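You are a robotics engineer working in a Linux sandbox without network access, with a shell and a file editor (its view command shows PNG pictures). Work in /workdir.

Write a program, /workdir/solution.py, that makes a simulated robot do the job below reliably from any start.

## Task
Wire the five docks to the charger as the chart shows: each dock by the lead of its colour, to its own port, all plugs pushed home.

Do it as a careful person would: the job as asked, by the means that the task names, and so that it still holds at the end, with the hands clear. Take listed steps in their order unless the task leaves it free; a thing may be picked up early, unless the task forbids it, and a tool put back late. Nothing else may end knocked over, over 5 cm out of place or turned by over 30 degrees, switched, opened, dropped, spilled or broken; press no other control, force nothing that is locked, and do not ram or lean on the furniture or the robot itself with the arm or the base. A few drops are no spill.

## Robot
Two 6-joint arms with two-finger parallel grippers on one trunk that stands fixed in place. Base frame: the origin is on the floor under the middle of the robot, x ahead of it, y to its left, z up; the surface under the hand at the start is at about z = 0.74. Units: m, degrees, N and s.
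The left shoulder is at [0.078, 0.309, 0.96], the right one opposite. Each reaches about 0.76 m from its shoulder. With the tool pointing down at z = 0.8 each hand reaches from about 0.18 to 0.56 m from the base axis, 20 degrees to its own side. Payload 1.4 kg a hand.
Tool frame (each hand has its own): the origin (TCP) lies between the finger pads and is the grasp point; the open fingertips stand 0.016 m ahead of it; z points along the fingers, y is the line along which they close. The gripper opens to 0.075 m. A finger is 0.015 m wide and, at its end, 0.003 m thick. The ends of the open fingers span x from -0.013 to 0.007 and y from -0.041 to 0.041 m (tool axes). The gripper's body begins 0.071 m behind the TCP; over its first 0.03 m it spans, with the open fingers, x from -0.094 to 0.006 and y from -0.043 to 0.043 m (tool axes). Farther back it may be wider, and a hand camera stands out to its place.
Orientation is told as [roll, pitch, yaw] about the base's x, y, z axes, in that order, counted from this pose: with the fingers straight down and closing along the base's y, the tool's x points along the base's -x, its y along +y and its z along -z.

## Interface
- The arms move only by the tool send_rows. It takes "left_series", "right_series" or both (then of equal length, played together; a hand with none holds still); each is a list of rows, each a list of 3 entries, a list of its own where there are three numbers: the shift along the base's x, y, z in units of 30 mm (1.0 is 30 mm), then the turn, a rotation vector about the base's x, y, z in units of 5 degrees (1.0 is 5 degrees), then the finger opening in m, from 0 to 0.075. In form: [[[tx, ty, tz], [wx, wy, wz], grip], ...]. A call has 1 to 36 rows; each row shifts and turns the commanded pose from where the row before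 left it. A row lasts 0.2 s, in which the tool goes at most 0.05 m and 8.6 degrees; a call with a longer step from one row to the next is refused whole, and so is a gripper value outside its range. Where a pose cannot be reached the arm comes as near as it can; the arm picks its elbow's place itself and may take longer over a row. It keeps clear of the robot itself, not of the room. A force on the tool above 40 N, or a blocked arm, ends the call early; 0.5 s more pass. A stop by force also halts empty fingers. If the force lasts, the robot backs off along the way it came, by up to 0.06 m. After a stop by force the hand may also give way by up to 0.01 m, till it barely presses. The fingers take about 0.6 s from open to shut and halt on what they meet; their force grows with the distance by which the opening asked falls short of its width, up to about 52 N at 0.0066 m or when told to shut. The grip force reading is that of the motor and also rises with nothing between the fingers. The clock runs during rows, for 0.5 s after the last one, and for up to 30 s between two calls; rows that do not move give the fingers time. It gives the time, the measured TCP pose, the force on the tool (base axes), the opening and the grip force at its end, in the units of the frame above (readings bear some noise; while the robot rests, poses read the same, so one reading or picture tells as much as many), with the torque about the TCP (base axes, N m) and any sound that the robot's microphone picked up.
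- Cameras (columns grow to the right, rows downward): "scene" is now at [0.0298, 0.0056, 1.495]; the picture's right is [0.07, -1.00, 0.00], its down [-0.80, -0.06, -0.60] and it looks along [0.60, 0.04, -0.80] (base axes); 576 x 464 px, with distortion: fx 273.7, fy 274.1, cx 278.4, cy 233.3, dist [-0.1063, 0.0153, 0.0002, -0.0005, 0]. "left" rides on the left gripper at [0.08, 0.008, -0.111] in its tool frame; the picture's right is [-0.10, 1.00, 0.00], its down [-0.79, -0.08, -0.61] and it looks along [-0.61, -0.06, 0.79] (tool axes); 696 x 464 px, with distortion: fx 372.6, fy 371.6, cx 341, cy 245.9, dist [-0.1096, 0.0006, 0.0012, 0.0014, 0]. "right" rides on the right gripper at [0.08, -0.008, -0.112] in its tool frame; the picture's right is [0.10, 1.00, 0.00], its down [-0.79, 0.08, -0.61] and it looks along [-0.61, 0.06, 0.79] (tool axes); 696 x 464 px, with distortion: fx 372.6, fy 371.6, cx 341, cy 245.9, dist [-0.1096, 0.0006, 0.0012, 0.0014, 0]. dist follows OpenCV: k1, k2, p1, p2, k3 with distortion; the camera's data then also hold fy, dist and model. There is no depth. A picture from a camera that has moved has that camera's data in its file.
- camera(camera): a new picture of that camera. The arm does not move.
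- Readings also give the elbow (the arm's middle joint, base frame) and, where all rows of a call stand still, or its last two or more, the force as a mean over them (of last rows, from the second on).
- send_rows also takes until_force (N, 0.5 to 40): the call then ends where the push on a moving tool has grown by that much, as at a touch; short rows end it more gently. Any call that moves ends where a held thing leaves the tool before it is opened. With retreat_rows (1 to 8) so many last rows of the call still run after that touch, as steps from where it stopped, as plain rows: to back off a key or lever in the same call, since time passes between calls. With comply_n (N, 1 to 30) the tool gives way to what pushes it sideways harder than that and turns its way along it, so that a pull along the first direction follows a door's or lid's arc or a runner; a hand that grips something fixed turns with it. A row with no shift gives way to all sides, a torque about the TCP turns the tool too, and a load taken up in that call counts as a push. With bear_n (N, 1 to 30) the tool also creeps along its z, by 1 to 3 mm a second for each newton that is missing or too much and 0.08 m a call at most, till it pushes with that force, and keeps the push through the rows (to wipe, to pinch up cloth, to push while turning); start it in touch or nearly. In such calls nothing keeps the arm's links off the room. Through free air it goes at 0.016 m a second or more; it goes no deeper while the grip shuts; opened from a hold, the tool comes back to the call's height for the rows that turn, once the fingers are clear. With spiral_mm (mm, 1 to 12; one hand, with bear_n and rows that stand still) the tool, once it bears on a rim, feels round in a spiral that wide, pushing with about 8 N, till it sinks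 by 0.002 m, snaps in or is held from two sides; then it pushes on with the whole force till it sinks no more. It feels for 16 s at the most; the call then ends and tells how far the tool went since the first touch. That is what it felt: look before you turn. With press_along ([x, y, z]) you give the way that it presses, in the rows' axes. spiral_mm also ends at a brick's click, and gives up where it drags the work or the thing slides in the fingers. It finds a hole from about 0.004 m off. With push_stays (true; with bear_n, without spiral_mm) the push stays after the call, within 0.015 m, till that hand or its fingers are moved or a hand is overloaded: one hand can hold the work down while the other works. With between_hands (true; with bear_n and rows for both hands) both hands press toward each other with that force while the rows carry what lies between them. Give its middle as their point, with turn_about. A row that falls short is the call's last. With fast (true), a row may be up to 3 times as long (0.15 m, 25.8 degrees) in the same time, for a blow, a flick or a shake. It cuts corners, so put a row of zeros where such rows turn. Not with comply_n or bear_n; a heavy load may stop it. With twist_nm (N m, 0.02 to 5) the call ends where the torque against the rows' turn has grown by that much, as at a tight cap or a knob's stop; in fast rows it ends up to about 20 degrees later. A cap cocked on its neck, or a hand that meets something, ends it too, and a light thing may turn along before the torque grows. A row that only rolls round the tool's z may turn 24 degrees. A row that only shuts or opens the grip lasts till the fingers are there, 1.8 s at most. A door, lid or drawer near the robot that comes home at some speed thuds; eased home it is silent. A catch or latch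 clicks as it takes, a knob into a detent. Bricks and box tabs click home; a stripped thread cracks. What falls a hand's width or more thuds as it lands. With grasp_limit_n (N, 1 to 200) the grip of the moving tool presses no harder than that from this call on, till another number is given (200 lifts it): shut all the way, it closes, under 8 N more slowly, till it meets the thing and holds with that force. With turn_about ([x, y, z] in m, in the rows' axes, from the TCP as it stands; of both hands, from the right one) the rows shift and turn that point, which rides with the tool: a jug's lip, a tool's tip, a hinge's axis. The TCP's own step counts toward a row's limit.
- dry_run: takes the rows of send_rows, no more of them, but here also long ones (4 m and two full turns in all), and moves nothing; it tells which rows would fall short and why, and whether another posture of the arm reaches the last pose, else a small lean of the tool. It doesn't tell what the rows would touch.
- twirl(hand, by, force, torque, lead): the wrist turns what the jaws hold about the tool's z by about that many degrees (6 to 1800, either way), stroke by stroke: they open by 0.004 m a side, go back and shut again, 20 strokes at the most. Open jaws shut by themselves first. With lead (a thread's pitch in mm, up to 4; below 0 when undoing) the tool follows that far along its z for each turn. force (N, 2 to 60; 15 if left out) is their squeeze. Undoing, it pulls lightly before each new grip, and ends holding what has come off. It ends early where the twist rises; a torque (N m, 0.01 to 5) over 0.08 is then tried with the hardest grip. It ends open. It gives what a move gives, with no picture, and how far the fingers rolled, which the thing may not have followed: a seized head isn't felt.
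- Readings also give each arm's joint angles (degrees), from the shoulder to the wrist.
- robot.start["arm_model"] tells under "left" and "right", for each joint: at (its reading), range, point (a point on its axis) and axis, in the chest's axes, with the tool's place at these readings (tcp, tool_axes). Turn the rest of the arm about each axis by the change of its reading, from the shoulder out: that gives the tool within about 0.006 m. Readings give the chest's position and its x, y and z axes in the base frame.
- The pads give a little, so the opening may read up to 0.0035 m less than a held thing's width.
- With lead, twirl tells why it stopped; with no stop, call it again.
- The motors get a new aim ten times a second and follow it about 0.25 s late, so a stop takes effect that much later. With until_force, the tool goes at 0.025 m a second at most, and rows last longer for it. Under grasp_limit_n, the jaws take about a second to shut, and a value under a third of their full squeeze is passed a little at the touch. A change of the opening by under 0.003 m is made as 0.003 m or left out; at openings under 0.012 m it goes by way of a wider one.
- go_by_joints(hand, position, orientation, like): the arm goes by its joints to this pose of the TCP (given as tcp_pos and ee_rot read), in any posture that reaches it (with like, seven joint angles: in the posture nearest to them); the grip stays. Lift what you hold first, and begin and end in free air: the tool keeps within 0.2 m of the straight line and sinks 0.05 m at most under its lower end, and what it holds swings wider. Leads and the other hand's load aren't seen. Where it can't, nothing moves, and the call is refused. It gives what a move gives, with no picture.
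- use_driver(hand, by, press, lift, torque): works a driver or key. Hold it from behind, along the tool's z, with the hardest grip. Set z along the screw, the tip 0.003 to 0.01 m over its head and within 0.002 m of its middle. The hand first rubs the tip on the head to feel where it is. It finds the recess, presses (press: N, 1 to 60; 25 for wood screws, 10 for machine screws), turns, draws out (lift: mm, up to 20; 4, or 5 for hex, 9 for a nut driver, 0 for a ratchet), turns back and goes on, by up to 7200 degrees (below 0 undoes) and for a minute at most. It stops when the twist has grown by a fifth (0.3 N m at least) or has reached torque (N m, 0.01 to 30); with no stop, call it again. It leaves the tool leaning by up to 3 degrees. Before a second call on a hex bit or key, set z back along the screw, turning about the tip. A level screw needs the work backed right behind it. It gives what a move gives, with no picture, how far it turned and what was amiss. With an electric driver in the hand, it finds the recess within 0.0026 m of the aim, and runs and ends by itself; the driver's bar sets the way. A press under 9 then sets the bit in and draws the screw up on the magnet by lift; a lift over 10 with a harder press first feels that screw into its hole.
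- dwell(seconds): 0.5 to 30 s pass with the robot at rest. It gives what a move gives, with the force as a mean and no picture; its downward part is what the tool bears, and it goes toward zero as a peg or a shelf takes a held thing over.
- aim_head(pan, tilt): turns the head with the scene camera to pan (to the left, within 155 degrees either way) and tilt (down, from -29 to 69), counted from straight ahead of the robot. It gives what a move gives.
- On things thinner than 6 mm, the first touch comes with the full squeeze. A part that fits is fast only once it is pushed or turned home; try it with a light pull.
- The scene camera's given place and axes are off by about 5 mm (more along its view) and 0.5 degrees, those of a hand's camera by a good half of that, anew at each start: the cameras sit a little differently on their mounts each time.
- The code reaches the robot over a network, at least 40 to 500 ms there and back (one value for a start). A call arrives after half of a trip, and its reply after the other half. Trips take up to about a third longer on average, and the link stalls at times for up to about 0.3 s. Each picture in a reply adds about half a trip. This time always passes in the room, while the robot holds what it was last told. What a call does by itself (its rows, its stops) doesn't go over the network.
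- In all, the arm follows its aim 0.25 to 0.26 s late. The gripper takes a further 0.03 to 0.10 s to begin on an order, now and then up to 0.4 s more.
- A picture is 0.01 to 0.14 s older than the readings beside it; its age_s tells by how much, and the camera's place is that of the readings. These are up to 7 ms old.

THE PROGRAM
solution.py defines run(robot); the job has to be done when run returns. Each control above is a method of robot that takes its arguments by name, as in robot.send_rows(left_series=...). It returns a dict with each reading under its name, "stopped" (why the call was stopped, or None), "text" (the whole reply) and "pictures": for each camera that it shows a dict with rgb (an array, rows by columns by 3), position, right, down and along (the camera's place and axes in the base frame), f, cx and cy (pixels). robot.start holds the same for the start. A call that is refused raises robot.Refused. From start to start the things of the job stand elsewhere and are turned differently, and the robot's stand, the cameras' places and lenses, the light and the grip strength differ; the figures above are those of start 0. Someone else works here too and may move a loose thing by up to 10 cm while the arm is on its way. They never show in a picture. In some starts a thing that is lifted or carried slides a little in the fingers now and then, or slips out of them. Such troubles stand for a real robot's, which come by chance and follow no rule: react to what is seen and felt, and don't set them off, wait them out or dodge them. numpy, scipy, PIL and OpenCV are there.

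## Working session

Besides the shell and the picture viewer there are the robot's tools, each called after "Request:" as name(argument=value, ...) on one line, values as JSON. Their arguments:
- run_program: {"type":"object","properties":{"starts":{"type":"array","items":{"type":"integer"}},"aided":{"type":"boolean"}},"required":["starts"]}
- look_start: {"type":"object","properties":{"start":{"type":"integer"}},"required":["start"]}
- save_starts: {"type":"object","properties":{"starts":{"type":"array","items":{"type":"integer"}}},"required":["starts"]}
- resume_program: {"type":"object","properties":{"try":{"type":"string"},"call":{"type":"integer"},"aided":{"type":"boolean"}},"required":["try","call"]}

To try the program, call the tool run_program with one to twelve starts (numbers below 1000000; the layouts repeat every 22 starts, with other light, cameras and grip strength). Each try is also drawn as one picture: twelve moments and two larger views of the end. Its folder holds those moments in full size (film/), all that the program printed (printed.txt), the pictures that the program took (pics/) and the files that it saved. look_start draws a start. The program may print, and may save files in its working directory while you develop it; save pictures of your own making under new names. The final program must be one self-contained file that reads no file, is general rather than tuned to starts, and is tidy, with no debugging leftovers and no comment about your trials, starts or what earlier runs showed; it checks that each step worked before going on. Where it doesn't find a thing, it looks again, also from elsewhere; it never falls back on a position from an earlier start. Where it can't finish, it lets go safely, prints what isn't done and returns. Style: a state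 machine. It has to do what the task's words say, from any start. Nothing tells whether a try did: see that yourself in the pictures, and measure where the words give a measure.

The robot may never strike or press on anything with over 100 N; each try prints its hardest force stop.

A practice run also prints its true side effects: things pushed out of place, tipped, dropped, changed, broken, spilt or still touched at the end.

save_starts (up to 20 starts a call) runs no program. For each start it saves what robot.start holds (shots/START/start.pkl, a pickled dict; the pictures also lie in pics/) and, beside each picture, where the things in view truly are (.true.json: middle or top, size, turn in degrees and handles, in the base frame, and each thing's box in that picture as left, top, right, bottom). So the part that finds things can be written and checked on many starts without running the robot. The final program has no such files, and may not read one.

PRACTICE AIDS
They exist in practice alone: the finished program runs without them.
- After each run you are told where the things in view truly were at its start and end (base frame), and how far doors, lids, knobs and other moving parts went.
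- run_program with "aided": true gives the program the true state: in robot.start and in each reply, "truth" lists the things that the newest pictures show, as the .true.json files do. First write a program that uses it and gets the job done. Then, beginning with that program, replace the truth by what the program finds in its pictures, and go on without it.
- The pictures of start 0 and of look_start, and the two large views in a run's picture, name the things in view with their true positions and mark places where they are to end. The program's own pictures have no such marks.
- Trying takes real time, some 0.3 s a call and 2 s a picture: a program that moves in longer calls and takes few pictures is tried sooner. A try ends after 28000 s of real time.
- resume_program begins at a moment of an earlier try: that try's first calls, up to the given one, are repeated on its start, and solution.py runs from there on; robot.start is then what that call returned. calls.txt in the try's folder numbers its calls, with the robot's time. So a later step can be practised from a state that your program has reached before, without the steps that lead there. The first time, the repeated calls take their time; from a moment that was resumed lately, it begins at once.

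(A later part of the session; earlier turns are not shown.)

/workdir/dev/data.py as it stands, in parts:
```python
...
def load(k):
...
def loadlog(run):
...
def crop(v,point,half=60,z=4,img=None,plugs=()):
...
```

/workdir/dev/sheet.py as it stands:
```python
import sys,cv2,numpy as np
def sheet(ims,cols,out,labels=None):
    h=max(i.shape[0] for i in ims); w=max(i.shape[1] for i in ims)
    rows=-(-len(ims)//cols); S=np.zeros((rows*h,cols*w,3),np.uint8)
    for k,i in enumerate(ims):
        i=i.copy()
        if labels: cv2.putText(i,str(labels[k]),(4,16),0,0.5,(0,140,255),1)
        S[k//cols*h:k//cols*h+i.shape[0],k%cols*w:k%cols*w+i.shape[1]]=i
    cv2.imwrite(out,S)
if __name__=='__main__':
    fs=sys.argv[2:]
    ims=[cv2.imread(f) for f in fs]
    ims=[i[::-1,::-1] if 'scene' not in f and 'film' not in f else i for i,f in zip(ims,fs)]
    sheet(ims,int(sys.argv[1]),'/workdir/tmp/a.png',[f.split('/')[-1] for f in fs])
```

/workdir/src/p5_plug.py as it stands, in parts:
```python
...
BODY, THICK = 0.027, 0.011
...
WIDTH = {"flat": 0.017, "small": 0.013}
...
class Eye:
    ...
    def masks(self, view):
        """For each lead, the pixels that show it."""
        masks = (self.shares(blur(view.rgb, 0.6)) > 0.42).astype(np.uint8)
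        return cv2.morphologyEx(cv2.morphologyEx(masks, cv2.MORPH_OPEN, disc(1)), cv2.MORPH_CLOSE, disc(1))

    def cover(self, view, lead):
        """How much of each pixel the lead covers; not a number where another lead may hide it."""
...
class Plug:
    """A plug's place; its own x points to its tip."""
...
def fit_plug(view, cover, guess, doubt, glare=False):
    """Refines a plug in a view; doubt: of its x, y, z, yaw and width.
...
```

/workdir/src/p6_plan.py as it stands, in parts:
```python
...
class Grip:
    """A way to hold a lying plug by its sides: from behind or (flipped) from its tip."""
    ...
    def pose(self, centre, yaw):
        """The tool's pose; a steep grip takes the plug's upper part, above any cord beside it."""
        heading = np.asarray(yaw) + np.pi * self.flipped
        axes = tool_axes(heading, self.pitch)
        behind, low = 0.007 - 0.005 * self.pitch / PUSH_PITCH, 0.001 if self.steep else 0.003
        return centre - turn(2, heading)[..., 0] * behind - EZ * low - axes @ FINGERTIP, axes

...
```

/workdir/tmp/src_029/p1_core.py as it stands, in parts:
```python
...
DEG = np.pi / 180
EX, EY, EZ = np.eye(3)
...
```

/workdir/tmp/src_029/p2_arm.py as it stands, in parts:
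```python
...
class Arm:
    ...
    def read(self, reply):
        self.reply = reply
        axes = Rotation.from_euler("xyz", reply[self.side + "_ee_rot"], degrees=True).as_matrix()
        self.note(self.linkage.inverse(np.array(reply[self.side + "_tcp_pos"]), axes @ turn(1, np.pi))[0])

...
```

View /workdir/runs/030_start3/film.png

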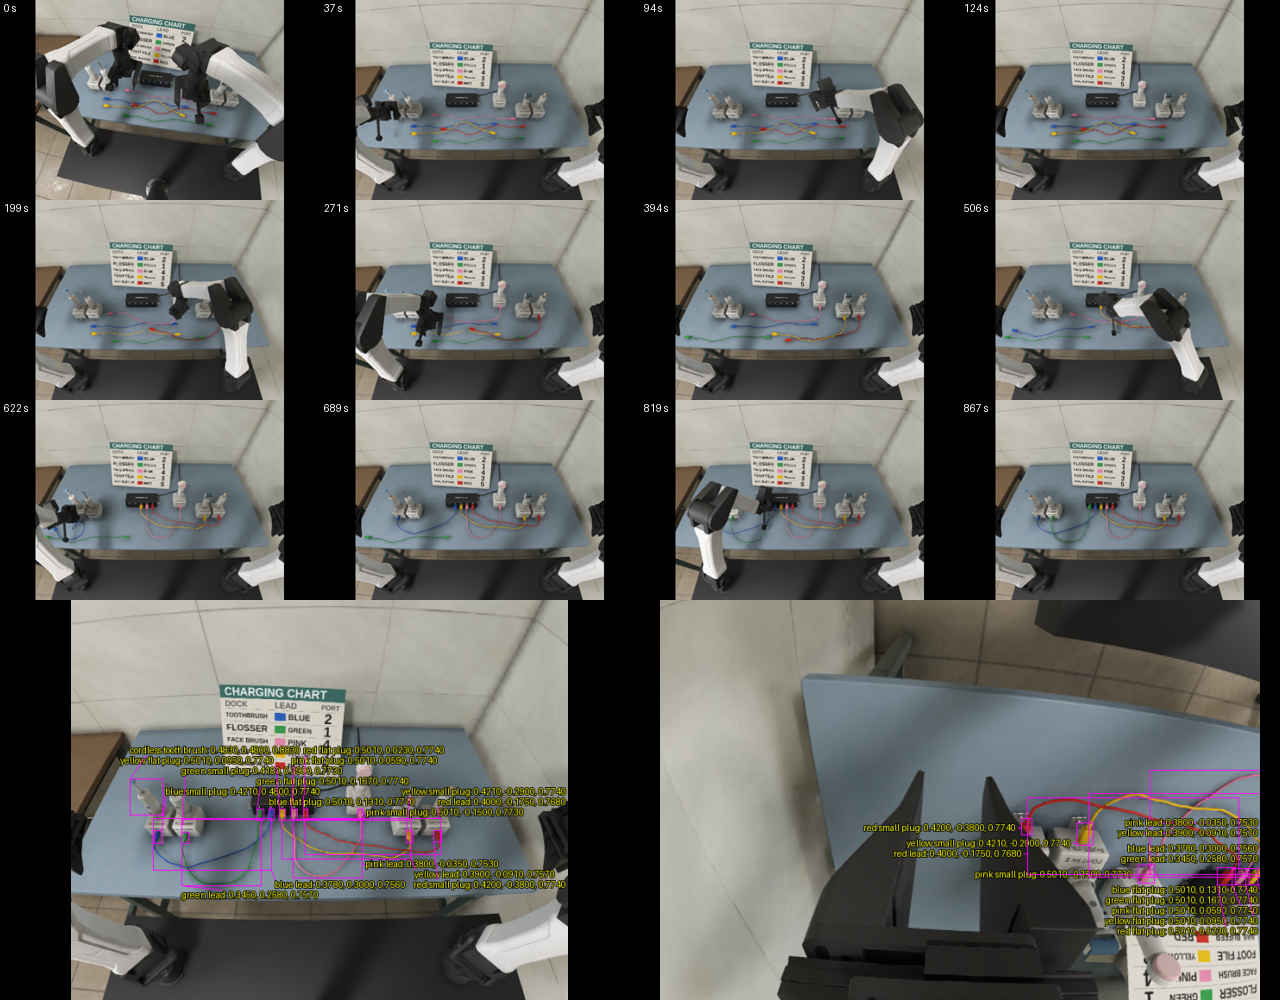

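```bash
cd /workdir && cat > tmp/t2.py <<'E'
exec(open('/workdir/dev/data.py').read())
for run in sys.argv[1:]:
  D=loadlog(run); last={}; out={}
  for r in D['log']:
    if r['what']=='head':
        for k,t in r['all'].items():
            if 'plug' in k and abs(t['centre'][2]-.774)<.003:
                c=(t['centre'][0],t['yaw'],t['tilt'])
                if last.get(k,[0])[0]!=c[0]: out.setdefault(k,[]).append((r['n'],*c))
                last[k]=c
  print(run); 
  for k,v in out.items(): print('  ',k,v)
E
python3 tmp/t2.py 030_start3 030_start15 030_start8; python3 dev/brief.py 030_start3 300 332 -v | sed 's/hold #/\nhold #/g' | cut -c1-200 | tail -9;  for k in 8 15; do python3 dev/brief.py 030_start$k | cut -c1-400; done
```

```text
030_start3
   red small plug [(83, 0.42, -90.0, 91)]
   pink small plug [(119, 0.501, -90.0, 93)]
   yellow small plug [(169, 0.421, -90.0, 89)]
   yellow flat plug [(204, 0.501, -91.0, 90)]
   red flat plug [(223, 0.501, -89.0, 90)]
   pink flat plug [(247, 0.501, -90.0, 90)]
   blue small plug [(266, 0.421, -90.0, 92)]
   blue flat plug [(291, 0.501, 90.0, 90)]
   green small plug [(332, 0.418, -91.0, 95)]
   green flat plug [(357, 0.501, -90.0, 90)]
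030_start15
   red small plug [(83, 0.42, -90.0, 90)]
   pink small plug [(121, 0.501, -90.0, 90)]
   red flat plug [(185, 0.501, -90.0, 90)]
   yellow small plug [(216, 0.421, -90.0, 92)]
   yellow flat plug [(282, 0.501, -90.0, 90)]
   pink flat plug [(306, 0.501, -90.0, 89)]
   blue small plug [(325, 0.421, -90.0, 92)]
   blue flat plug [(362, 0.501, 90.0, 88)]
   green small plug [(387, 0.42, -90.0, 88)]
   green flat plug [(434, 0.501, -90.0, 89)]
030_start8
   red small plug [(89, 0.42, -90.0, 91)]
   yellow small plug [(170, 0.421, -90.0, 92)]
   pink small plug [(189, 0.501, -90.0, 90)]
   red flat plug [(236, 0.501, -90.0, 90)]
   yellow flat plug [(306, 0.501, -90.0, 89)]
   pink flat plug [(352, 0.501, -90.0, 88)]
   blue small plug [(389, 0.421, -90.0, 89)]
   blue flat plug [(415, 0.5, 90.0, 89)]
   green small plug [(437, 0.42, -90.0, 91)]
   green flat plug [(469, 0.501, -90.0, 87)]
hold #307 0.17 [10.2 0.2 4.1] lp 55 tilt -2 true 11 miss [0.4 1] true [2 0 8.4] shift [-0.3 0.3] score 0.70 push#307 
hold #309 0.17 [10.3 0.3 4.2] lp 55 tilt -3 true 10 miss [0.1 -2.7] true [1 -1 5] shift [0.2 0.1] score 0.75 align#309 
hold #312 0.17 [10.1 0.2 4] lp 55 tilt -2 true 11 miss [0.5 3] true [2 0 10.4] shift [-0 0.5] score 0.69 
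hold #315 0.17 [10.3 0.2 4.2] lp 55 tilt -2 true 11 miss [-0.2 -1.9] true [2 -0.6 5.4] shift [-0.1 0.3] score 0.75 
hold #318 0.17 [10.2 0.3 4.1] lp 55 tilt -2 true 11 miss [-1.3 -1.2] true [2 -2 6.4] shift [-0.2 0.4] score 0.75 
hold #321 0.17 [10.2 0.3 4.1] lp 55 tilt -2 true 11 miss [1.1 1.4] true [2 0 8.4] shift [-0.1 0.3] score 0.68 
hold #324 0.17 [10.2 0.2 4.1] lp 55 tilt -2 true 11 miss [-0.9 -1.2] true [2 -1 6.4] shift [-0 0.4] score 0.77 push#324 
hold #326 0.17 [10.3 0.2 4.2] lp 44 tilt 8 true 10 miss [-0.5 1.3] true [2 -1 2] shift [0.3 0.2] score 0.70 *snap release#327 choose#330
Gf #332 at [0.301 0.677] yaw 45 w 16.5 |err [1 0 -1] yaw 0 ttilt 0
 socket err 2.9 [6, 7, 6, 7, 5, 5, 6, 7, 6, 5]
Rs #58 at [0.363 -0.138] yaw -91 w 12.1 grip right 0 stage [0.375 -0.15] -30 low 0.01 0.0118
Rs #70 at [0.375 -0.155] yaw -42 w 12.4 ttilt -8 grip right 43 low 0.23 0.0122 align#80 [-0.5 -0.3] push *snap
Ys #89 at [0.326 -0.117] yaw -91 w 12.5 FLANKED grip left 28 stage [0.36 -0.15] -30 low 0.01 0.0118
Ys #102 at [0.363 -0.173] yaw -53 w 12.3 ttilt -2 FLANKED grip right 15 stage [0.36 -0.18] -30 low 0.01 0.0118
Ys #115 at [0.359 -0.187] yaw -49 w 12.3 ttilt -2 FLANKED grip right 15 stage [0.36 -0.18] -30 low 0.01 0.0118
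Ys #127 at [0.356 -0.186] yaw -47 w 12.3 ttilt -2 FLANKED grip right 15 stage [0.36 -0.18] -30 low 0.01 0.0118
Ys #139 at [0.359 -0.192] yaw -50 w 12.3 ttilt -3 FLANKED grip right 15 stage [0.375 -0.18] -30 low 0.01 0.0122
Ys #151 at [0.372 -0.192] yaw -43 w 12.2 ttilt -3 grip right 43 low 0.06 0.0118 align#161 [0.2 -0.2] push *snap
Ps #170 at [0.462 -0.14] yaw -91 w 12.5 grip left 43 low 0.02 0.0118 align#180 [0.6 0] push *snap
Gf #189 at [0.268 0.246] yaw 109 w 15.9 grip left 0 stage [0.3 0.69] 90 tow low 0.01 0.0159
Bf #203 at [0.404 0.36] yaw 91 w 16.2 grip left 28 stage [0.345 0.69] 75 tow low 0.01 0.0159
Rf #217 at [0.358 0.11] yaw 87 w 16.2 grip right 43 low 0.04 0.0159 align#227 [0.3 0.1] push *snap
Yf #236 at [0.324 0.201] yaw 97 w 16.5 FLANKED grip left 0 stage [0.36 0.15] 30 !! SETBACK the fingers closed to 0.0 m on Yf low 0.02 0.0 recover#243
Yf #247 at [0.32 0.199] yaw 94 w 16.0 FLANKED grip left 0 stage [0.36 0.15] 30 !! SETBACK the fingers closed to 0.0 m on Yf low 0.02 0.0 recover#254
Yf #258 at [0.318 0.198] yaw 93 w 16.2 FLANKED tug#260
Yf #272 at [0.313 0.112] yaw 65 w 16.6 grip left 0 stage [0.36 0.15] 30 low 0.01 0.0159
Yf #284 at [0.362 0.15] yaw 49 w 16.5 grip left 43 low 0.03 0.0159 align#294 [2.3 -0.1] [0.3 0.9] push *snap
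Pf #306 at [0.462 0.32] yaw 78 w 16.2 grip left 43 low 0.02 0.0159 align#316 [4.4 0.7] [-3.1 -0.2] [3 -1] [-1.7 0.6] [1.2 0.8] [-3.4 0.6] [2 -1.8] [-2.4 0.9] [2.2 -1.3] [-0.1 0.7] push *snap
Bs #352 at [0.369 0.212] yaw -81 w 12.1 grip left 43 low 0.03 0.0118 align#362 [-4.3 -0.8] [0.5 1.3] [0.4 1.2] [1.5 -1.2] [0.3 1.4] [-0.9 -5] [0.3 0.2] push *snap
Bf #389 at [0.357 0.695] yaw 51 w 16.3 grip left 43 low 0.04 0.0163 align#400 [1.7 0.1] [0.7 0.5] push [0.8 1.5] STOP r14 l the arm was blocked *snap
Gs #415 at [0.302 0.201] yaw -87 w 12.1 grip left 43 low 0.03 0.0118 align#425 [-1.2 2] [1 0.2] push *snap
Gf #437 at [0.3 0.712] yaw 46 w 16.2 ttilt -1 grip left 43 low 0.03 0.0159 align#448 [3.2 0.5] [-1.3 1.5] [0 2.5] [-1.8 -1.3] [0.6 1] push *snap inspect#469 Rs 0.06 0.6 Ys 0.05 -0.5 Ps 0.06 0.1 Rf 0.03 0.0 Pf 0.09 0.3 Yf 0.03 0.1 Bf 0.03 -0.7 Gf 0.03 1.4 Gs 0.06 0.1 Bs 0.11 1.1 finish#482 END calls 482 sim 982 real 1317 cpu 75 setbacks 2 seated 10 
 socket err 1.2 [5, 7, 8, 7, 6, 6, 8, 8, 8, 6]
Rs #64 at [0.388 -0.257] yaw -89 w 12.0 grip right 38 low 0.02 0.012 align#74 [-0.3 0.9] push *snap
Ys #83 at [0.32 -0.149] yaw -89 w 12.3 PINNED
Ps #85 at [0.455 -0.186] yaw -93 w 12.3 grip right 15 stage [0.435 -0.18] -45 low 0.01 0.0118
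Ps #97 at [0.433 -0.182] yaw -49 w 12.5 ttilt -4 grip right 43 low 0.07 0.0122 align#107 [-0.6 -2] [0.1 -0.1] push [-0.1 0.5] *snap
Ys #121 at [0.319 -0.149] yaw -89 w 12.3 PINNED
Gf #123 at [0.278 0.338] yaw 89 w 15.8 grip left 0 stage [0.3 0.57] 90 tow low 0.01 0.016
Ys #138 at [0.319 -0.149] yaw -89 w 12.3 PINNED
Bf #140 at [0.406 0.304] yaw 89 w 15.5 grip left 28 stage [0.345 0.6] 75 tow low 0.01 0.016
Ys #155 at [0.319 -0.149] yaw -89 w 12.4 PINNED
Rf #157 at [0.354 0.029] yaw 74 w 16.4 grip right 43 low 0.03 0.0158 align#167 [-4.1 1.7] [2.1 1.5] [2.2 -0.1] [-0.3 0.4] push *snap
Ys #185 at [0.319 -0.149] yaw -89 w 12.4 grip right 0 stage [0.36 -0.18] -30 low 0.01 0.012
Ys #197 at [0.361 -0.186] yaw -41 w 12.0 grip right 43 low 0.04 0.012 align#207 [0.2 -0.3] push *snap
Yf #216 at [0.301 0.111] yaw 81 w 16.6 FLANKED grip right 0 stage [0.315 0.09] 105 STOP r3 r 40 N !! SETBACK the right arm stopped: r3 r 40 N low 0.01 0.0 recover#224
Yf #229 at [0.327 0.101] yaw 65 w 16.6 grip left 0 flip stage [0.33 0.09] 105 low 0.01 0.016
Yf #242 at [0.331 0.095] yaw 82 w 16.5 grip right 43 low 0.03 0.016 align#253 [-2.1 1.1] [-0.1 0.4] push [-0.4 1.1] [-0.5 1.2] STOP r11 r 40 N [-0.5 1.4] align#265 [-0.6 1.1] [-0.7 1] push STOP r10 r 40 N [-0.6 1.3] STOP r11 r 40 N [-0.7 1.1] STOP r11 r 40 N *snap
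Pf #282 at [0.472 0.263] yaw 71 w 16.4 grip left 43 low 0.01 0.016 align#292 [-1.6 3.6] [0.6 0.7] push [0.3 1.4] *snap
Bs #306 at [0.368 0.116] yaw -81 w 12.0 grip left 43 low 0.02 0.012 align#316 [0.6 -0.4] push *snap
Bf #325 at [0.355 0.602] yaw 45 w 16.0 grip left 43 low 0.04 0.016 align#336 [1.1 0.6] [2 -3.8] [-0.7 3.8] [1.3 -2.7] [-1.1 2.4] [0.3 0.5] push [0.6 1.4] *snap
Gs #362 at [0.28 0.08] yaw -95 w 11.8 grip left 43 low 0.03 0.012 align#372 [1.2 2.1] [-0.4 1.6] [-0.4 0.9] push *snap
Gf #387 at [0.293 0.594] yaw 25 w 16.0 grip left 43 low 0.03 0.016 align#398 [2.1 -3.4] [-2.4 6] [2.2 -3.7] [-1.1 2.6] [-1.3 0.7] [2.1 -3.2] [-1.3 3.7] [2.7 -3.6] [-2.7 4.3] [0.6 0.5] push *snap inspect#434 Rs 0.06 0.7 Ys 0.05 -0.1 Ps 0.06 0.0 Rf 0.03 -0.1 Pf 0.08 -0.3 Yf 0.03 -0.1 Bf 0.03 0.3 Gf 0.03 0.6 Gs 0.06 0.2 Bs 0.14 0.1 finish#447 END calls 447 sim 992 real 1198 cpu 76 setbacks 1 seated 1
```

```bash
cd /workdir && python3 dev/brief.py 030_start15 216 282 -v | sed 's/hold #/\nhold #/g' | cut -c1-420; python3 dev/brief.py 030_start8 236 272 -v | cut -c1-420; cat > tmp/u1.py <<'E'
exec(open('/workdir/dev/data.py').read())
ims=[];lab=[]
for arg in sys.argv[1:]:
  run,ns=arg.split(':'); D=loadlog(run)
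  for n in map(int,ns.split(',')):
    r=min((r for r in D['log'] if r['what']!='head'),key=lambda r:abs(r['n']-n-0.1))
    v=r['view']; p=r.get('plug',r.get('guess')); m=D['eye'][r['side']].masks(v)
    col=(m@np.array([(0,80,255),(0,200,0),(255,120,200),(230,200,0),(255,0,0)])).clip(0,255).astype(np.uint8)
    c=p.centre if p else r['near']; h=120 if r['what']=='top' else 60
    ims+= [crop(v,c,h,120//h),crop(v,c,h,120//h,col,[(p,(255,255,255))] if p else [])]; lab+=['%s %s %d'%(run[9:],r['what'],r['n'])]*2
sheet(ims,6,'/workdir/tmp/a.png',lab)
E
python3 tmp/u1.py 030_start8:91,104,117,141,238,243,249,254,260 030_start15:85,218,224 030_start1:88,145,209
```

```text
Yf #216 at [0.301 0.111] yaw 81 w 16.6 |err [-0 0 0] yaw -0 ttilt 0 FLANKED plan#218 grip right 0 stage [0.315 0.09] 105 grasp#218 STOP r3 r 40 N !! SETBACK the right arm stopped: r3 r 40 N low 0.01 at [0.301 0.111] yaw 81 w 17.0 |err [5 27 5] yaw 16 ttilt 0 width 0.0 recover#224 choose#227
Yf #229 at [0.327 0.101] yaw 65 w 16.6 |err [-1 -0 0] yaw 0 ttilt 0 plan#231 grip left 0 flip stage [0.33 0.09] 105 grasp#231 low 0.01 at [0.328 0.101] yaw 65 w 17.0 |err [1 -2 -37] yaw -0 ttilt 0 width 0.016 set_aside#238
Yf #242 at [0.331 0.095] yaw 82 w 16.5 |err [0 -1 0] yaw -0 ttilt 0 plan#245 grip right 43 grasp#245 low 0.03 at [0.329 0.095] yaw 80 w 17.0 |err [-1 -2 -39] yaw -1 ttilt 0 width 0.016 carry#251 
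hold #253 0.08 [11.1 -0 5.2] lp 42 tilt 1 true 1 align#253 
hold #256 0.08 [11.2 -0.1 5.4] lp 41 tilt 0 true -1 miss [-2.1 1.1] true [0 -2 0.6] shift [-0.4 -0.3] score 0.82 
hold #259 0.08 [11.2 -0.1 5.4] lp 41 tilt 0 true -1 miss [-0.1 0.4] true [1 -0 -0.4] shift [-0.3 -0.3] score 0.84 push#259 
hold #261 0.08 [11.2 -0.1 5.3] lp 42 tilt 0 true 0 miss [-0.4 1.1] true [5 -0 0] shift [0.3 -0.8] score 0.84 
hold #263 0.08 [11.2 -0.1 5.3] lp 42 tilt -0 true -1 miss [-0.5 1.2] true [5 -0 -0.4] shift [0.3 -0.6] score 0.83 STOP r11 r 40 N 
hold #265 0.08 [11.2 -0 5.3] lp 42 tilt -1 true -2 miss [-0.5 1.4] true [5 -0 0.2] shift [-0.9 0.5] score 0.80 align#265 
hold #268 0.08 [11.3 -0.1 5.4] lp 42 tilt 1 true 0 miss [-0.6 1.1] true [5 -0 0] shift [-0.5 -0.3] score 0.83 
hold #271 0.08 [11.2 -0.1 5.4] lp 42 tilt 0 true 0 miss [-0.7 1] true [4 -0 0] shift [-0.7 -0.2] score 0.82 push#271 STOP r10 r 40 N 
hold #273 0.08 [11.1 0 5.2] lp 42 tilt -2 true -2 miss [-0.6 1.3] true [5 -0 0.2] shift [-0.5 0.2] score 0.81 STOP r11 r 40 N 
hold #275 0.08 [11.1 -0 5.3] lp 42 tilt -2 true -3 miss [-0.7 1.1] true [5 -0 -0.2] shift [-0.5 0.3] score 0.82 STOP r11 r 40 N *snap release#276 choose#280
Pf #282 at [0.472 0.263] yaw 71 w 16.4 |err [-0 -0 0] yaw 0 ttilt 0

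Yf #236 at [0.324 0.201] yaw 97 w 16.5 |err [2 -3 0] yaw -0 ttilt 0 FLANKED plan#238 grip left 0 stage [0.36 0.15] 30 grasp#238 !! SETBACK the fingers closed to 0.0 m on Yf low 0.02 at [0.322 0.201] yaw 100 w 18.4 |err [2 -5 3] yaw 6 ttilt 0 width 0.0 recover#243 choose#245
Yf #247 at [0.32 0.199] yaw 94 w 16.0 |err [2 -3 0] yaw -0 ttilt 0 FLANKED plan#249 grip left 0 stage [0.36 0.15] 30 grasp#249 !! SETBACK the fingers closed to 0.0 m on Yf low 0.02 at [0.319 0.199] yaw 96 w 17.9 |err [3 -3 2] yaw 3 ttilt 0 width 0.0 recover#254 choose#256
Yf #258 at [0.318 0.198] yaw 93 w 16.2 |err [2 -3 0] yaw 0 ttilt 0 FLANKED plan#260 tug#260 choose#270
Yf #272 at [0.313 0.112] yaw 65 w 16.6 |err [3 -1 0] yaw -0 ttilt 0
```

View /workdir/tmp/a.png

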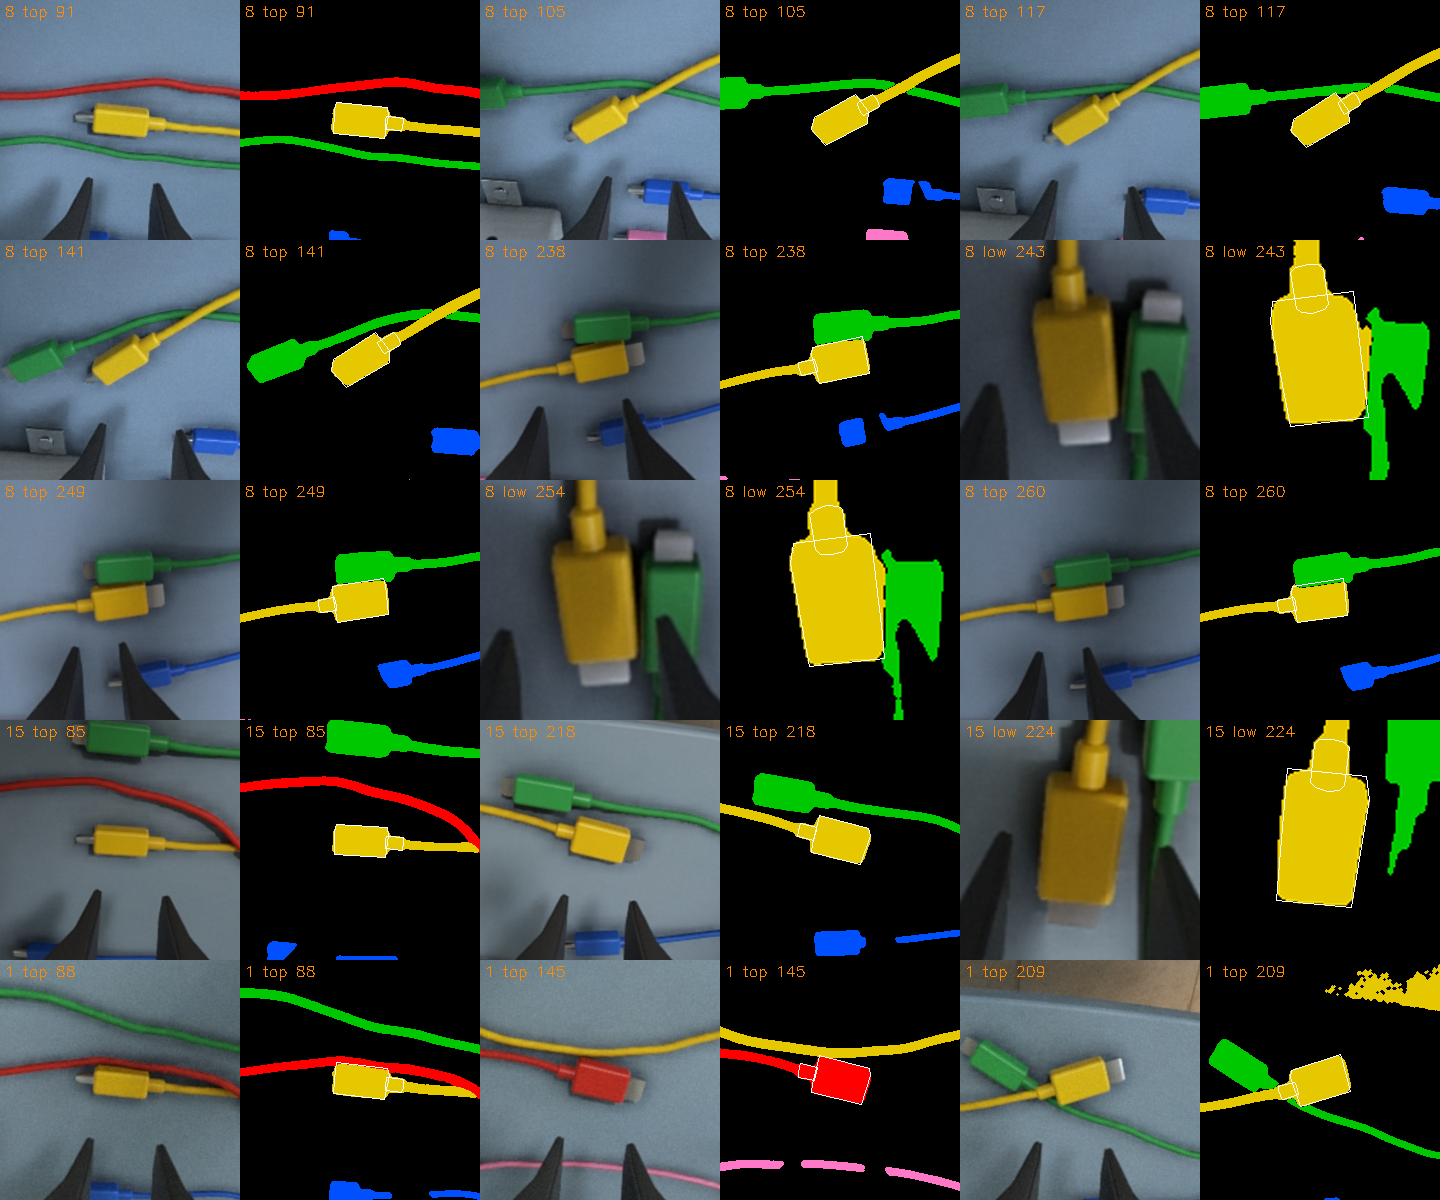

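```bash
cd /workdir && head -3 runs/030_start15/calls.txt | cut -c1-300; grep -nE "^ *(29[0-9]|28[0-9]|27[0-9]|26[0-9]) " runs/030_start15/calls.txt | cut -c1-200 | head -5; grep -n "40 N" runs/030_start15/calls.txt | cut -c1-300; wc -l runs/030_start15/calls.txt; grep -n -B3 -A3 "STOP" runs/030_start15/say.txt | head -12 | cut -c1-250
```

```text
1 4.1 s send_rows
2 9.1 s send_rows
3 10.4 s aim_head
260:260 592.5 s send_rows
261:261 592.8 s camera
262:262 598.6 s send_rows
263:263 598.8 s camera
264:264 602.3 s send_rows
447 runs/030_start15/calls.txt
120--- plan #218 t=486 Yf
121-    grip right 0  stage [0.315 0.09 ] 105 
122--- grasp #218 t=486 Yf
123:STOP stopped in row 3 (right hand): the force on the tool passed its limit at 40 N (the readings are from after the stop); the commanded pose is now the measured one
124-!! SETBACK the right arm stopped: stopped in row 3 (right hand): the force on the tool passed its limit at 40 N (the readings are from after the stop); the commanded pose is now the measured one
125-    low 0.01 at [0.301 0.111] yaw 81 w 17.0 |err [ 5. 27.  5.] yaw 16 ttilt 0 width 0.0
126--- recover #224 t=500 Yf
--
150-      miss [-0.4  1.1] true [ 5. -0.  0.] shift [ 0.3 -0.8] score 0.84
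151-    hold #263 0.08 [11.2 -0.1  5.3] lp 42 tilt -0 true -1
152-      miss [-0.5  1.2] true [ 5.  -0.  -0.4] shift [ 0.3 -0.6] score 0.83
153:STOP stopped in row 11 (right hand): the force on the tool passed its limit at 40 N (the readings are from after the stop); the commanded pose is now the measured one
```

```bash
cd /workdir && sed -n 216,228p runs/030_start15/calls.txt; python3 - <<'E'
exec(open('/workdir/dev/data.py').read())
D=loadlog('030_start15')
for r in D['log']:
    if 217<r['n']<226 and r['what']!='head':
        print(r['what'],r['n'],r['view'].tool[0],r['guess'].centre if 'guess' in r else None,r['plug'].centre,r['plug'].yaw/DEG,r['truth']['centre'], r['view'].q/DEG)
    if r['what']=='hold' and 398<=r['n']<=430: print(r['n'],(r['view'].q/DEG).round(2),r['view'].slack.round(1),r['truth']['centre'])
E
cat runs/030_start15/pics/221_right.true.json | python3 -c "import json,sys; print([(t['name'],t['centre']) for t in json.load(sys.stdin)['things']])" 2>/dev/null; ls runs/030_start15/pics | grep png | sed -n '75,82p'
```

```text
216 479.8 s camera
217 486.4 s send_rows
218 486.6 s camera
219 491.8 s send_rows
220 493.9 s send_rows
221 494.1 s camera
222 496.5 s send_rows
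223 498.3 s send_rows
224 499.5 s send_rows
225 501.0 s send_rows
226 503.4 s send_rows
227 504.3 s go_by_joints
228 510.2 s send_rows
top 218 [0.3075 0.1095 0.8194] None [0.3009 0.1108 0.7455] 80.89010763717965 [0.301, 0.111, 0.745] [54.3492 62.488  32.1842 86.327  90.1785 54.2277]
low 224 [0.3005 0.1086 0.779 ] [0.3009 0.1108 0.7455] [0.3009 0.1111 0.7501] 80.73787027452221 [0.327, 0.102, 0.745] [ 61.0302  70.493   25.6537  85.1514  90.1334 -20.2735]
398 [-23.77  25.86 115.96  -2.9   74.58 -11.83] [-1.   1.  -0.9 -1.  -1.  -1. ] [0.462, 0.167, 0.781]
401 [-20.77  31.79 106.95   1.68  76.92 -10.61] [ 1.   1.  -1.   0.7  1.   1. ] [0.492, 0.169, 0.771]
404 [-21.45  30.32 106.63   3.14  76.44 -10.82] [ 0.8  1.  -0.8  0.9  0.9  0.9] [0.492, 0.164, 0.781]
407 [-20.87  31.85 106.98   1.55  76.69 -10.31] [ 1.   1.  -0.6  0.4  1.   1. ] [0.492, 0.169, 0.771]
410 [-21.21  30.96 106.45   3.01  76.75 -10.51] [ 0.8  1.  -0.6  0.3  1.   1. ] [0.492, 0.166, 0.778]
413 [-21.2   31.25 106.72   2.25  76.79 -10.54] [ 1.   1.  -0.9  0.8  1.   1. ] [0.492, 0.165, 0.775]
416 [-20.84  31.73 106.91   1.73  76.87 -10.42] [ 0.7  1.  -0.9  0.6  1.   1. ] [0.492, 0.169, 0.772]
419 [-21.28  30.75 106.66   2.82  76.64 -10.73] [ 0.7  1.  -0.8  0.7  0.9  1. ] [0.492, 0.165, 0.778]
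422 [-20.77  31.81 107.05   1.49  76.75 -10.37] [ 1.   1.  -0.9  0.9  1.   1. ] [0.492, 0.169, 0.771]
425 [-21.51  30.74 106.53   2.96  76.45 -10.84] [ 0.8  1.  -1.   1.   1.   1. ] [0.492, 0.164, 0.779]
428 [-21.06  31.49 106.7    1.85  76.56 -10.28] [ 1.   1.  -1.   0.9  1.   1. ] [0.493, 0.167, 0.775]
260_right.png
269_scene.png
271_right.png
275_left.png
286_right.png
289_right.png
295_right.png
298_right.pngcat: runs/030_start15/pics/221_right.true.json: No such file or directory
```

```bash
cd /workdir && cat > tmp/t3.py <<'E'
exec(open('/workdir/dev/data.py').read())
rows=[]
for run in sys.argv[1:]:
  D=loadlog(run); L=[r for r in D['log'] if r['what']!='head']
  for i,r in enumerate(L):
    if r['what']!='low': continue
    v=r['view']; g=r['guess']; pitch=np.degrees(np.arccos(-v.tool[1][2,2])); cov=D['eye'][r['side']].cover(v,r['lead'])
    g=Plug(g.centre,g.yaw,WIDTH[r['kind']])
    a,e=fit_plug(v,cov,g,[0.005,0.005,0.005,3*DEG,0.0],glare=pitch>34)
    da=(a.centre-g.centre)@g.axes*1e3; db=(r['plug'].centre-g.centre)@g.axes*1e3
    top=[t for t in L[:i] if t['what']=='top' and 'plug' in t][-1]
    tt=np.array(top['truth']['centre'])
    s='%s %d %s %s%d p%2.0f old %s free %s tt %d toperr %s'%(run[9:],r['n'],r['side'][0],r['kind'][0],r['lead'],pitch,db.round(1),da.round(1),top['truth']['tilt']-90,((g.centre-tt)@g.axes*1e3).round(1)[:2])
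    if i+1<len(L) and L[i+1]['what']=='hold':
        h=L[i+1]; tcp,ax=Grip(None,round(pitch)*DEG).pose(np.zeros(3),0); nom=(-EX*BODY/2-tcp)@ax
        s+=' held-nominal %s'%(ax@((h['plug'].rear-h['view'].tool[0])@h['view'].tool[1]-nom)*1e3).round(1)[2]
    rows.append((pitch>34,s))
for _,s in sorted(rows,key=lambda r:r[0]): print(s)
E
python3 tmp/t3.py 030_start1 030_start15 030_start8 | sed 's/  */ /g'
```

```text
1 118 l f1 p 0 old [-0.3 0.4 4.8] free [-3.4 0.8 0. ] tt 0 toperr [-0.8 -1.6]
1 135 l f0 p 0 old [0. 0.7 0.2] free [ 0.9 0.6 -1.3] tt 0 toperr [-0.2 -1. ]
1 151 r f4 p 0 old [ 0.2 -1.2 1.4] free [ 1.3 -1.1 -0.5] tt 0 toperr [-1.2 0.4]
1 184 r s3 p 0 old [-0. -0.5 -0.9] free [-0. -0.5 -1. ] tt 0 toperr [1.8 1. ]
1 215 r f3 p 0 old [ 0.3 -0.7 2.2] free [ 3.1 -0.5 -2.1] tt -9 toperr [0. 0.3]
15 93 r s2 p15 old [ 0.1 -1. 0.7] free [ 0.8 -1. -0.2] tt 0 toperr [0. 0.7]
15 132 l f1 p 0 old [ 0.2 -0. 1.5] free [ 2.6 -0.2 -2.4] tt 0 toperr [ 0.2 -2.2]
15 149 l f0 p28 old [0.1 0.1 0.1] free [ 4.1 -0.2 -2.9] tt 0 toperr [-0.2 -1.3]
15 193 r s3 p 0 old [ 0. -0.9 0.5] free [-0. -0.9 0.6] tt 0 toperr [-0.1 1.2]
15 224 r f3 p 0 old [0.3 0. 4.6] free [1.7 0.2 2.3] tt 0 toperr [-0.2 0.1]
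15 238 l f3 p 0 old [-0.1 -0.9 1.4] free [-1.3 -0.7 -0.4] tt 0 toperr [-0.5 -0.2]
8 66 r s4 p 0 old [ 0.2 -0.7 2.4] free [ 1.7 -0.6 -0.1] tt 0 toperr [-1.7 2.3]
8 98 l s3 p28 old [ 0.1 -2.3 3.4] free [ 2.7 -2.5 1.4] tt 0 toperr [-3.4 1.7]
8 111 r s3 p15 old [ 0.1 -1.3 1.2] free [ 1.9 -1.2 -0.8] tt -2 toperr [-0.6 4.1]
8 123 r s3 p15 old [ 0.1 -1.7 2.4] free [ 2.6 -1.5 -0.1] tt -2 toperr [-1. 4.6]
8 135 r s3 p15 old [ 0.1 -1. 1.9] free [ 2.1 -0.9 -0.1] tt -2 toperr [-0.8 4. ]
8 147 r s3 p15 old [ 0.2 -1.4 2. ] free [ 2.6 -1.3 -0.6] tt -3 toperr [-1.1 3.6]
8 197 l f1 p 0 old [0.2 0.2 1.5] free [ 1.8 0.1 -1.4] tt 0 toperr [ 0.9 -3. ]
8 211 l f0 p28 old [0.1 0.2 1.8] free [ 4.4 -0.1 -1.5] tt 0 toperr [ 2.7 -1.2]
8 243 l f3 p 0 old [0.1 1.6 2.2] free [-1.6 1.6 5.4] tt 0 toperr [ 1.8 -3.3]
8 254 l f3 p 0 old [0. 1. 1.5] free [-1.5 1.1 4.4] tt 0 toperr [ 2.1 -2.7]
8 280 l f3 p 0 old [0. 0.5 1.1] free [-0.4 0.6 1.8] tt 0 toperr [ 3.4 -1.5]
1 72 r s4 p43 old [-0. -0.9 0.9] free [ 1. -0.8 0.4] tt 0 toperr [2.9 1.4] held-nominal -1.7
1 96 r s2 p43 old [-0. -0.8 0.7] free [-0.8 -0.8 1.2] tt 0 toperr [1.4 0.2] held-nominal -0.1
1 163 r f4 p43 old [-0. -1.6 0.4] free [ 1.2 -1.6 -0.3] tt 0 toperr [-0.6 0.1] held-nominal -0.7
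1 196 r s3 p43 old [0. 1.1 1.1] free [1.6 1.2 0.3] tt 0 toperr [ 1.5 -1.3] held-nominal -0.4
1 227 r f3 p43 old [-0. -0.4 0.6] free [ 1.3 -0.3 -0.1] tt 0 toperr [0.2 0.8] held-nominal -1.6
1 247 r f2 p43 old [-0. 1.1 -0.4] free [-0.5 1. -0.2] tt 0 toperr [-1.4 0.5] held-nominal 0.1
1 277 l s0 p43 old [-0.1 -0.5 1.6] free [-4.3 -0.4 4.4] tt 0 toperr [0.4 0.3] held-nominal 2.4
1 296 l f0 p43 old [-0.1 1.1 1.4] free [-2.5 1.1 2.9] tt 0 toperr [ 1.1 -0.7] held-nominal 1.8
1 321 l s1 p43 old [-0.1 -0.2 3.5] free [-5. -0.1 6.8] tt 0 toperr [2.5 0.4] held-nominal 0.2
1 343 l f1 p43 old [-0.1 1.2 1.9] free [-4. 1.3 4.2] tt 0 toperr [ 0.6 -1.1] held-nominal 1.7
15 72 r s4 p38 old [ 0. -2.3 2.8] free [ 2.2 -2.1 1.4] tt 0 toperr [1.9 2.2] held-nominal -0.4
15 105 r s2 p43 old [-0.1 -1.4 1.5] free [-7.3 -1.6 6.1] tt -4 toperr [-0. 0.5] held-nominal 2.6
15 165 r f4 p43 old [-0.1 0.9 2.3] free [-2.6 0.9 3.8] tt 0 toperr [-0.1 -1.3] held-nominal -2.3
15 205 r s3 p43 old [-0.1 -0.8 1.7] free [-3.2 -0.8 3.9] tt 0 toperr [0.3 1.3] held-nominal 1.1
15 251 r f3 p43 old [-0.1 1.4 2.8] free [-1.9 1.3 3.9] tt 0 toperr [ 0.3 -0.6] held-nominal 0.5
15 290 l f2 p44 old [-0. -0.9 0.4] free [-0.7 -0.9 0.8] tt 0 toperr [-0. -0.3] held-nominal -1.2
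15 314 l s0 p44 old [-0. 0.6 0.6] free [0.6 0.4 0.3] tt 0 toperr [ 0.2 -0.2] held-nominal 0.5
15 333 l f0 p43 old [-0.1 0.8 1.3] free [-1.7 0.6 2.2] tt 0 toperr [1.1 0.3] held-nominal 0.9
15 370 l s1 p43 old [-0.1 0.3 1. ] free [-1.9 0.4 2.2] tt 0 toperr [2.5 1.2] held-nominal -0.0
15 395 l f1 p43 old [-0.1 0.2 1.4] free [-3.1 0.4 3. ] tt 0 toperr [1.6 1.4] held-nominal 0.9
8 78 r s4 p43 old [-0. -2. 1.3] free [-6.4 -2.3 7.6] tt -8 toperr [-0.1 4.6] held-nominal 5.3
8 159 r s3 p43 old [-0.1 -1.1 1.5] free [-6.6 -1.3 5.7] tt -3 toperr [1.3 3.8] held-nominal 1.7
8 178 l s2 p43 old [-0. -3.3 0.8] free [-0.3 -3.3 1. ] tt 0 toperr [-2.2 3.1] held-nominal -1.6
8 225 r f4 p43 old [-0.1 1.6 3. ] free [-2.1 1.6 4.2] tt 0 toperr [ 2.8 -1.9] held-nominal 2.1
8 292 l f3 p43 old [-0.1 -1. 2. ] free [-3.2 -0.9 3.9] tt 0 toperr [3.2 0.6] held-nominal 1.1
8 314 l f2 p43 old [-0. -0.9 1.6] free [-1.2 -0.8 2.4] tt 0 toperr [ 2.3 -0. ] held-nominal -1.5
8 360 l s0 p43 old [-0. -0.8 1.6] free [-1.6 -0.8 2.7] tt 0 toperr [-2.6 2.2] held-nominal 0.2
8 397 l f0 p42 old [-0.1 0.4 1.8] free [-2.5 0.4 3.3] tt 0 toperr [2.4 0.3] held-nominal 1.8
8 423 l s1 p43 old [-0. -1. 1.9] free [-2.4 -0.9 3.5] tt 0 toperr [-0.5 2.5] held-nominal 1.3
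8 445 l f1 p43 old [-0.1 -0.9 3. ] free [-3.4 -0.8 5.2] tt -1 toperr [2.8 1.2] held-nominal -1.5
```

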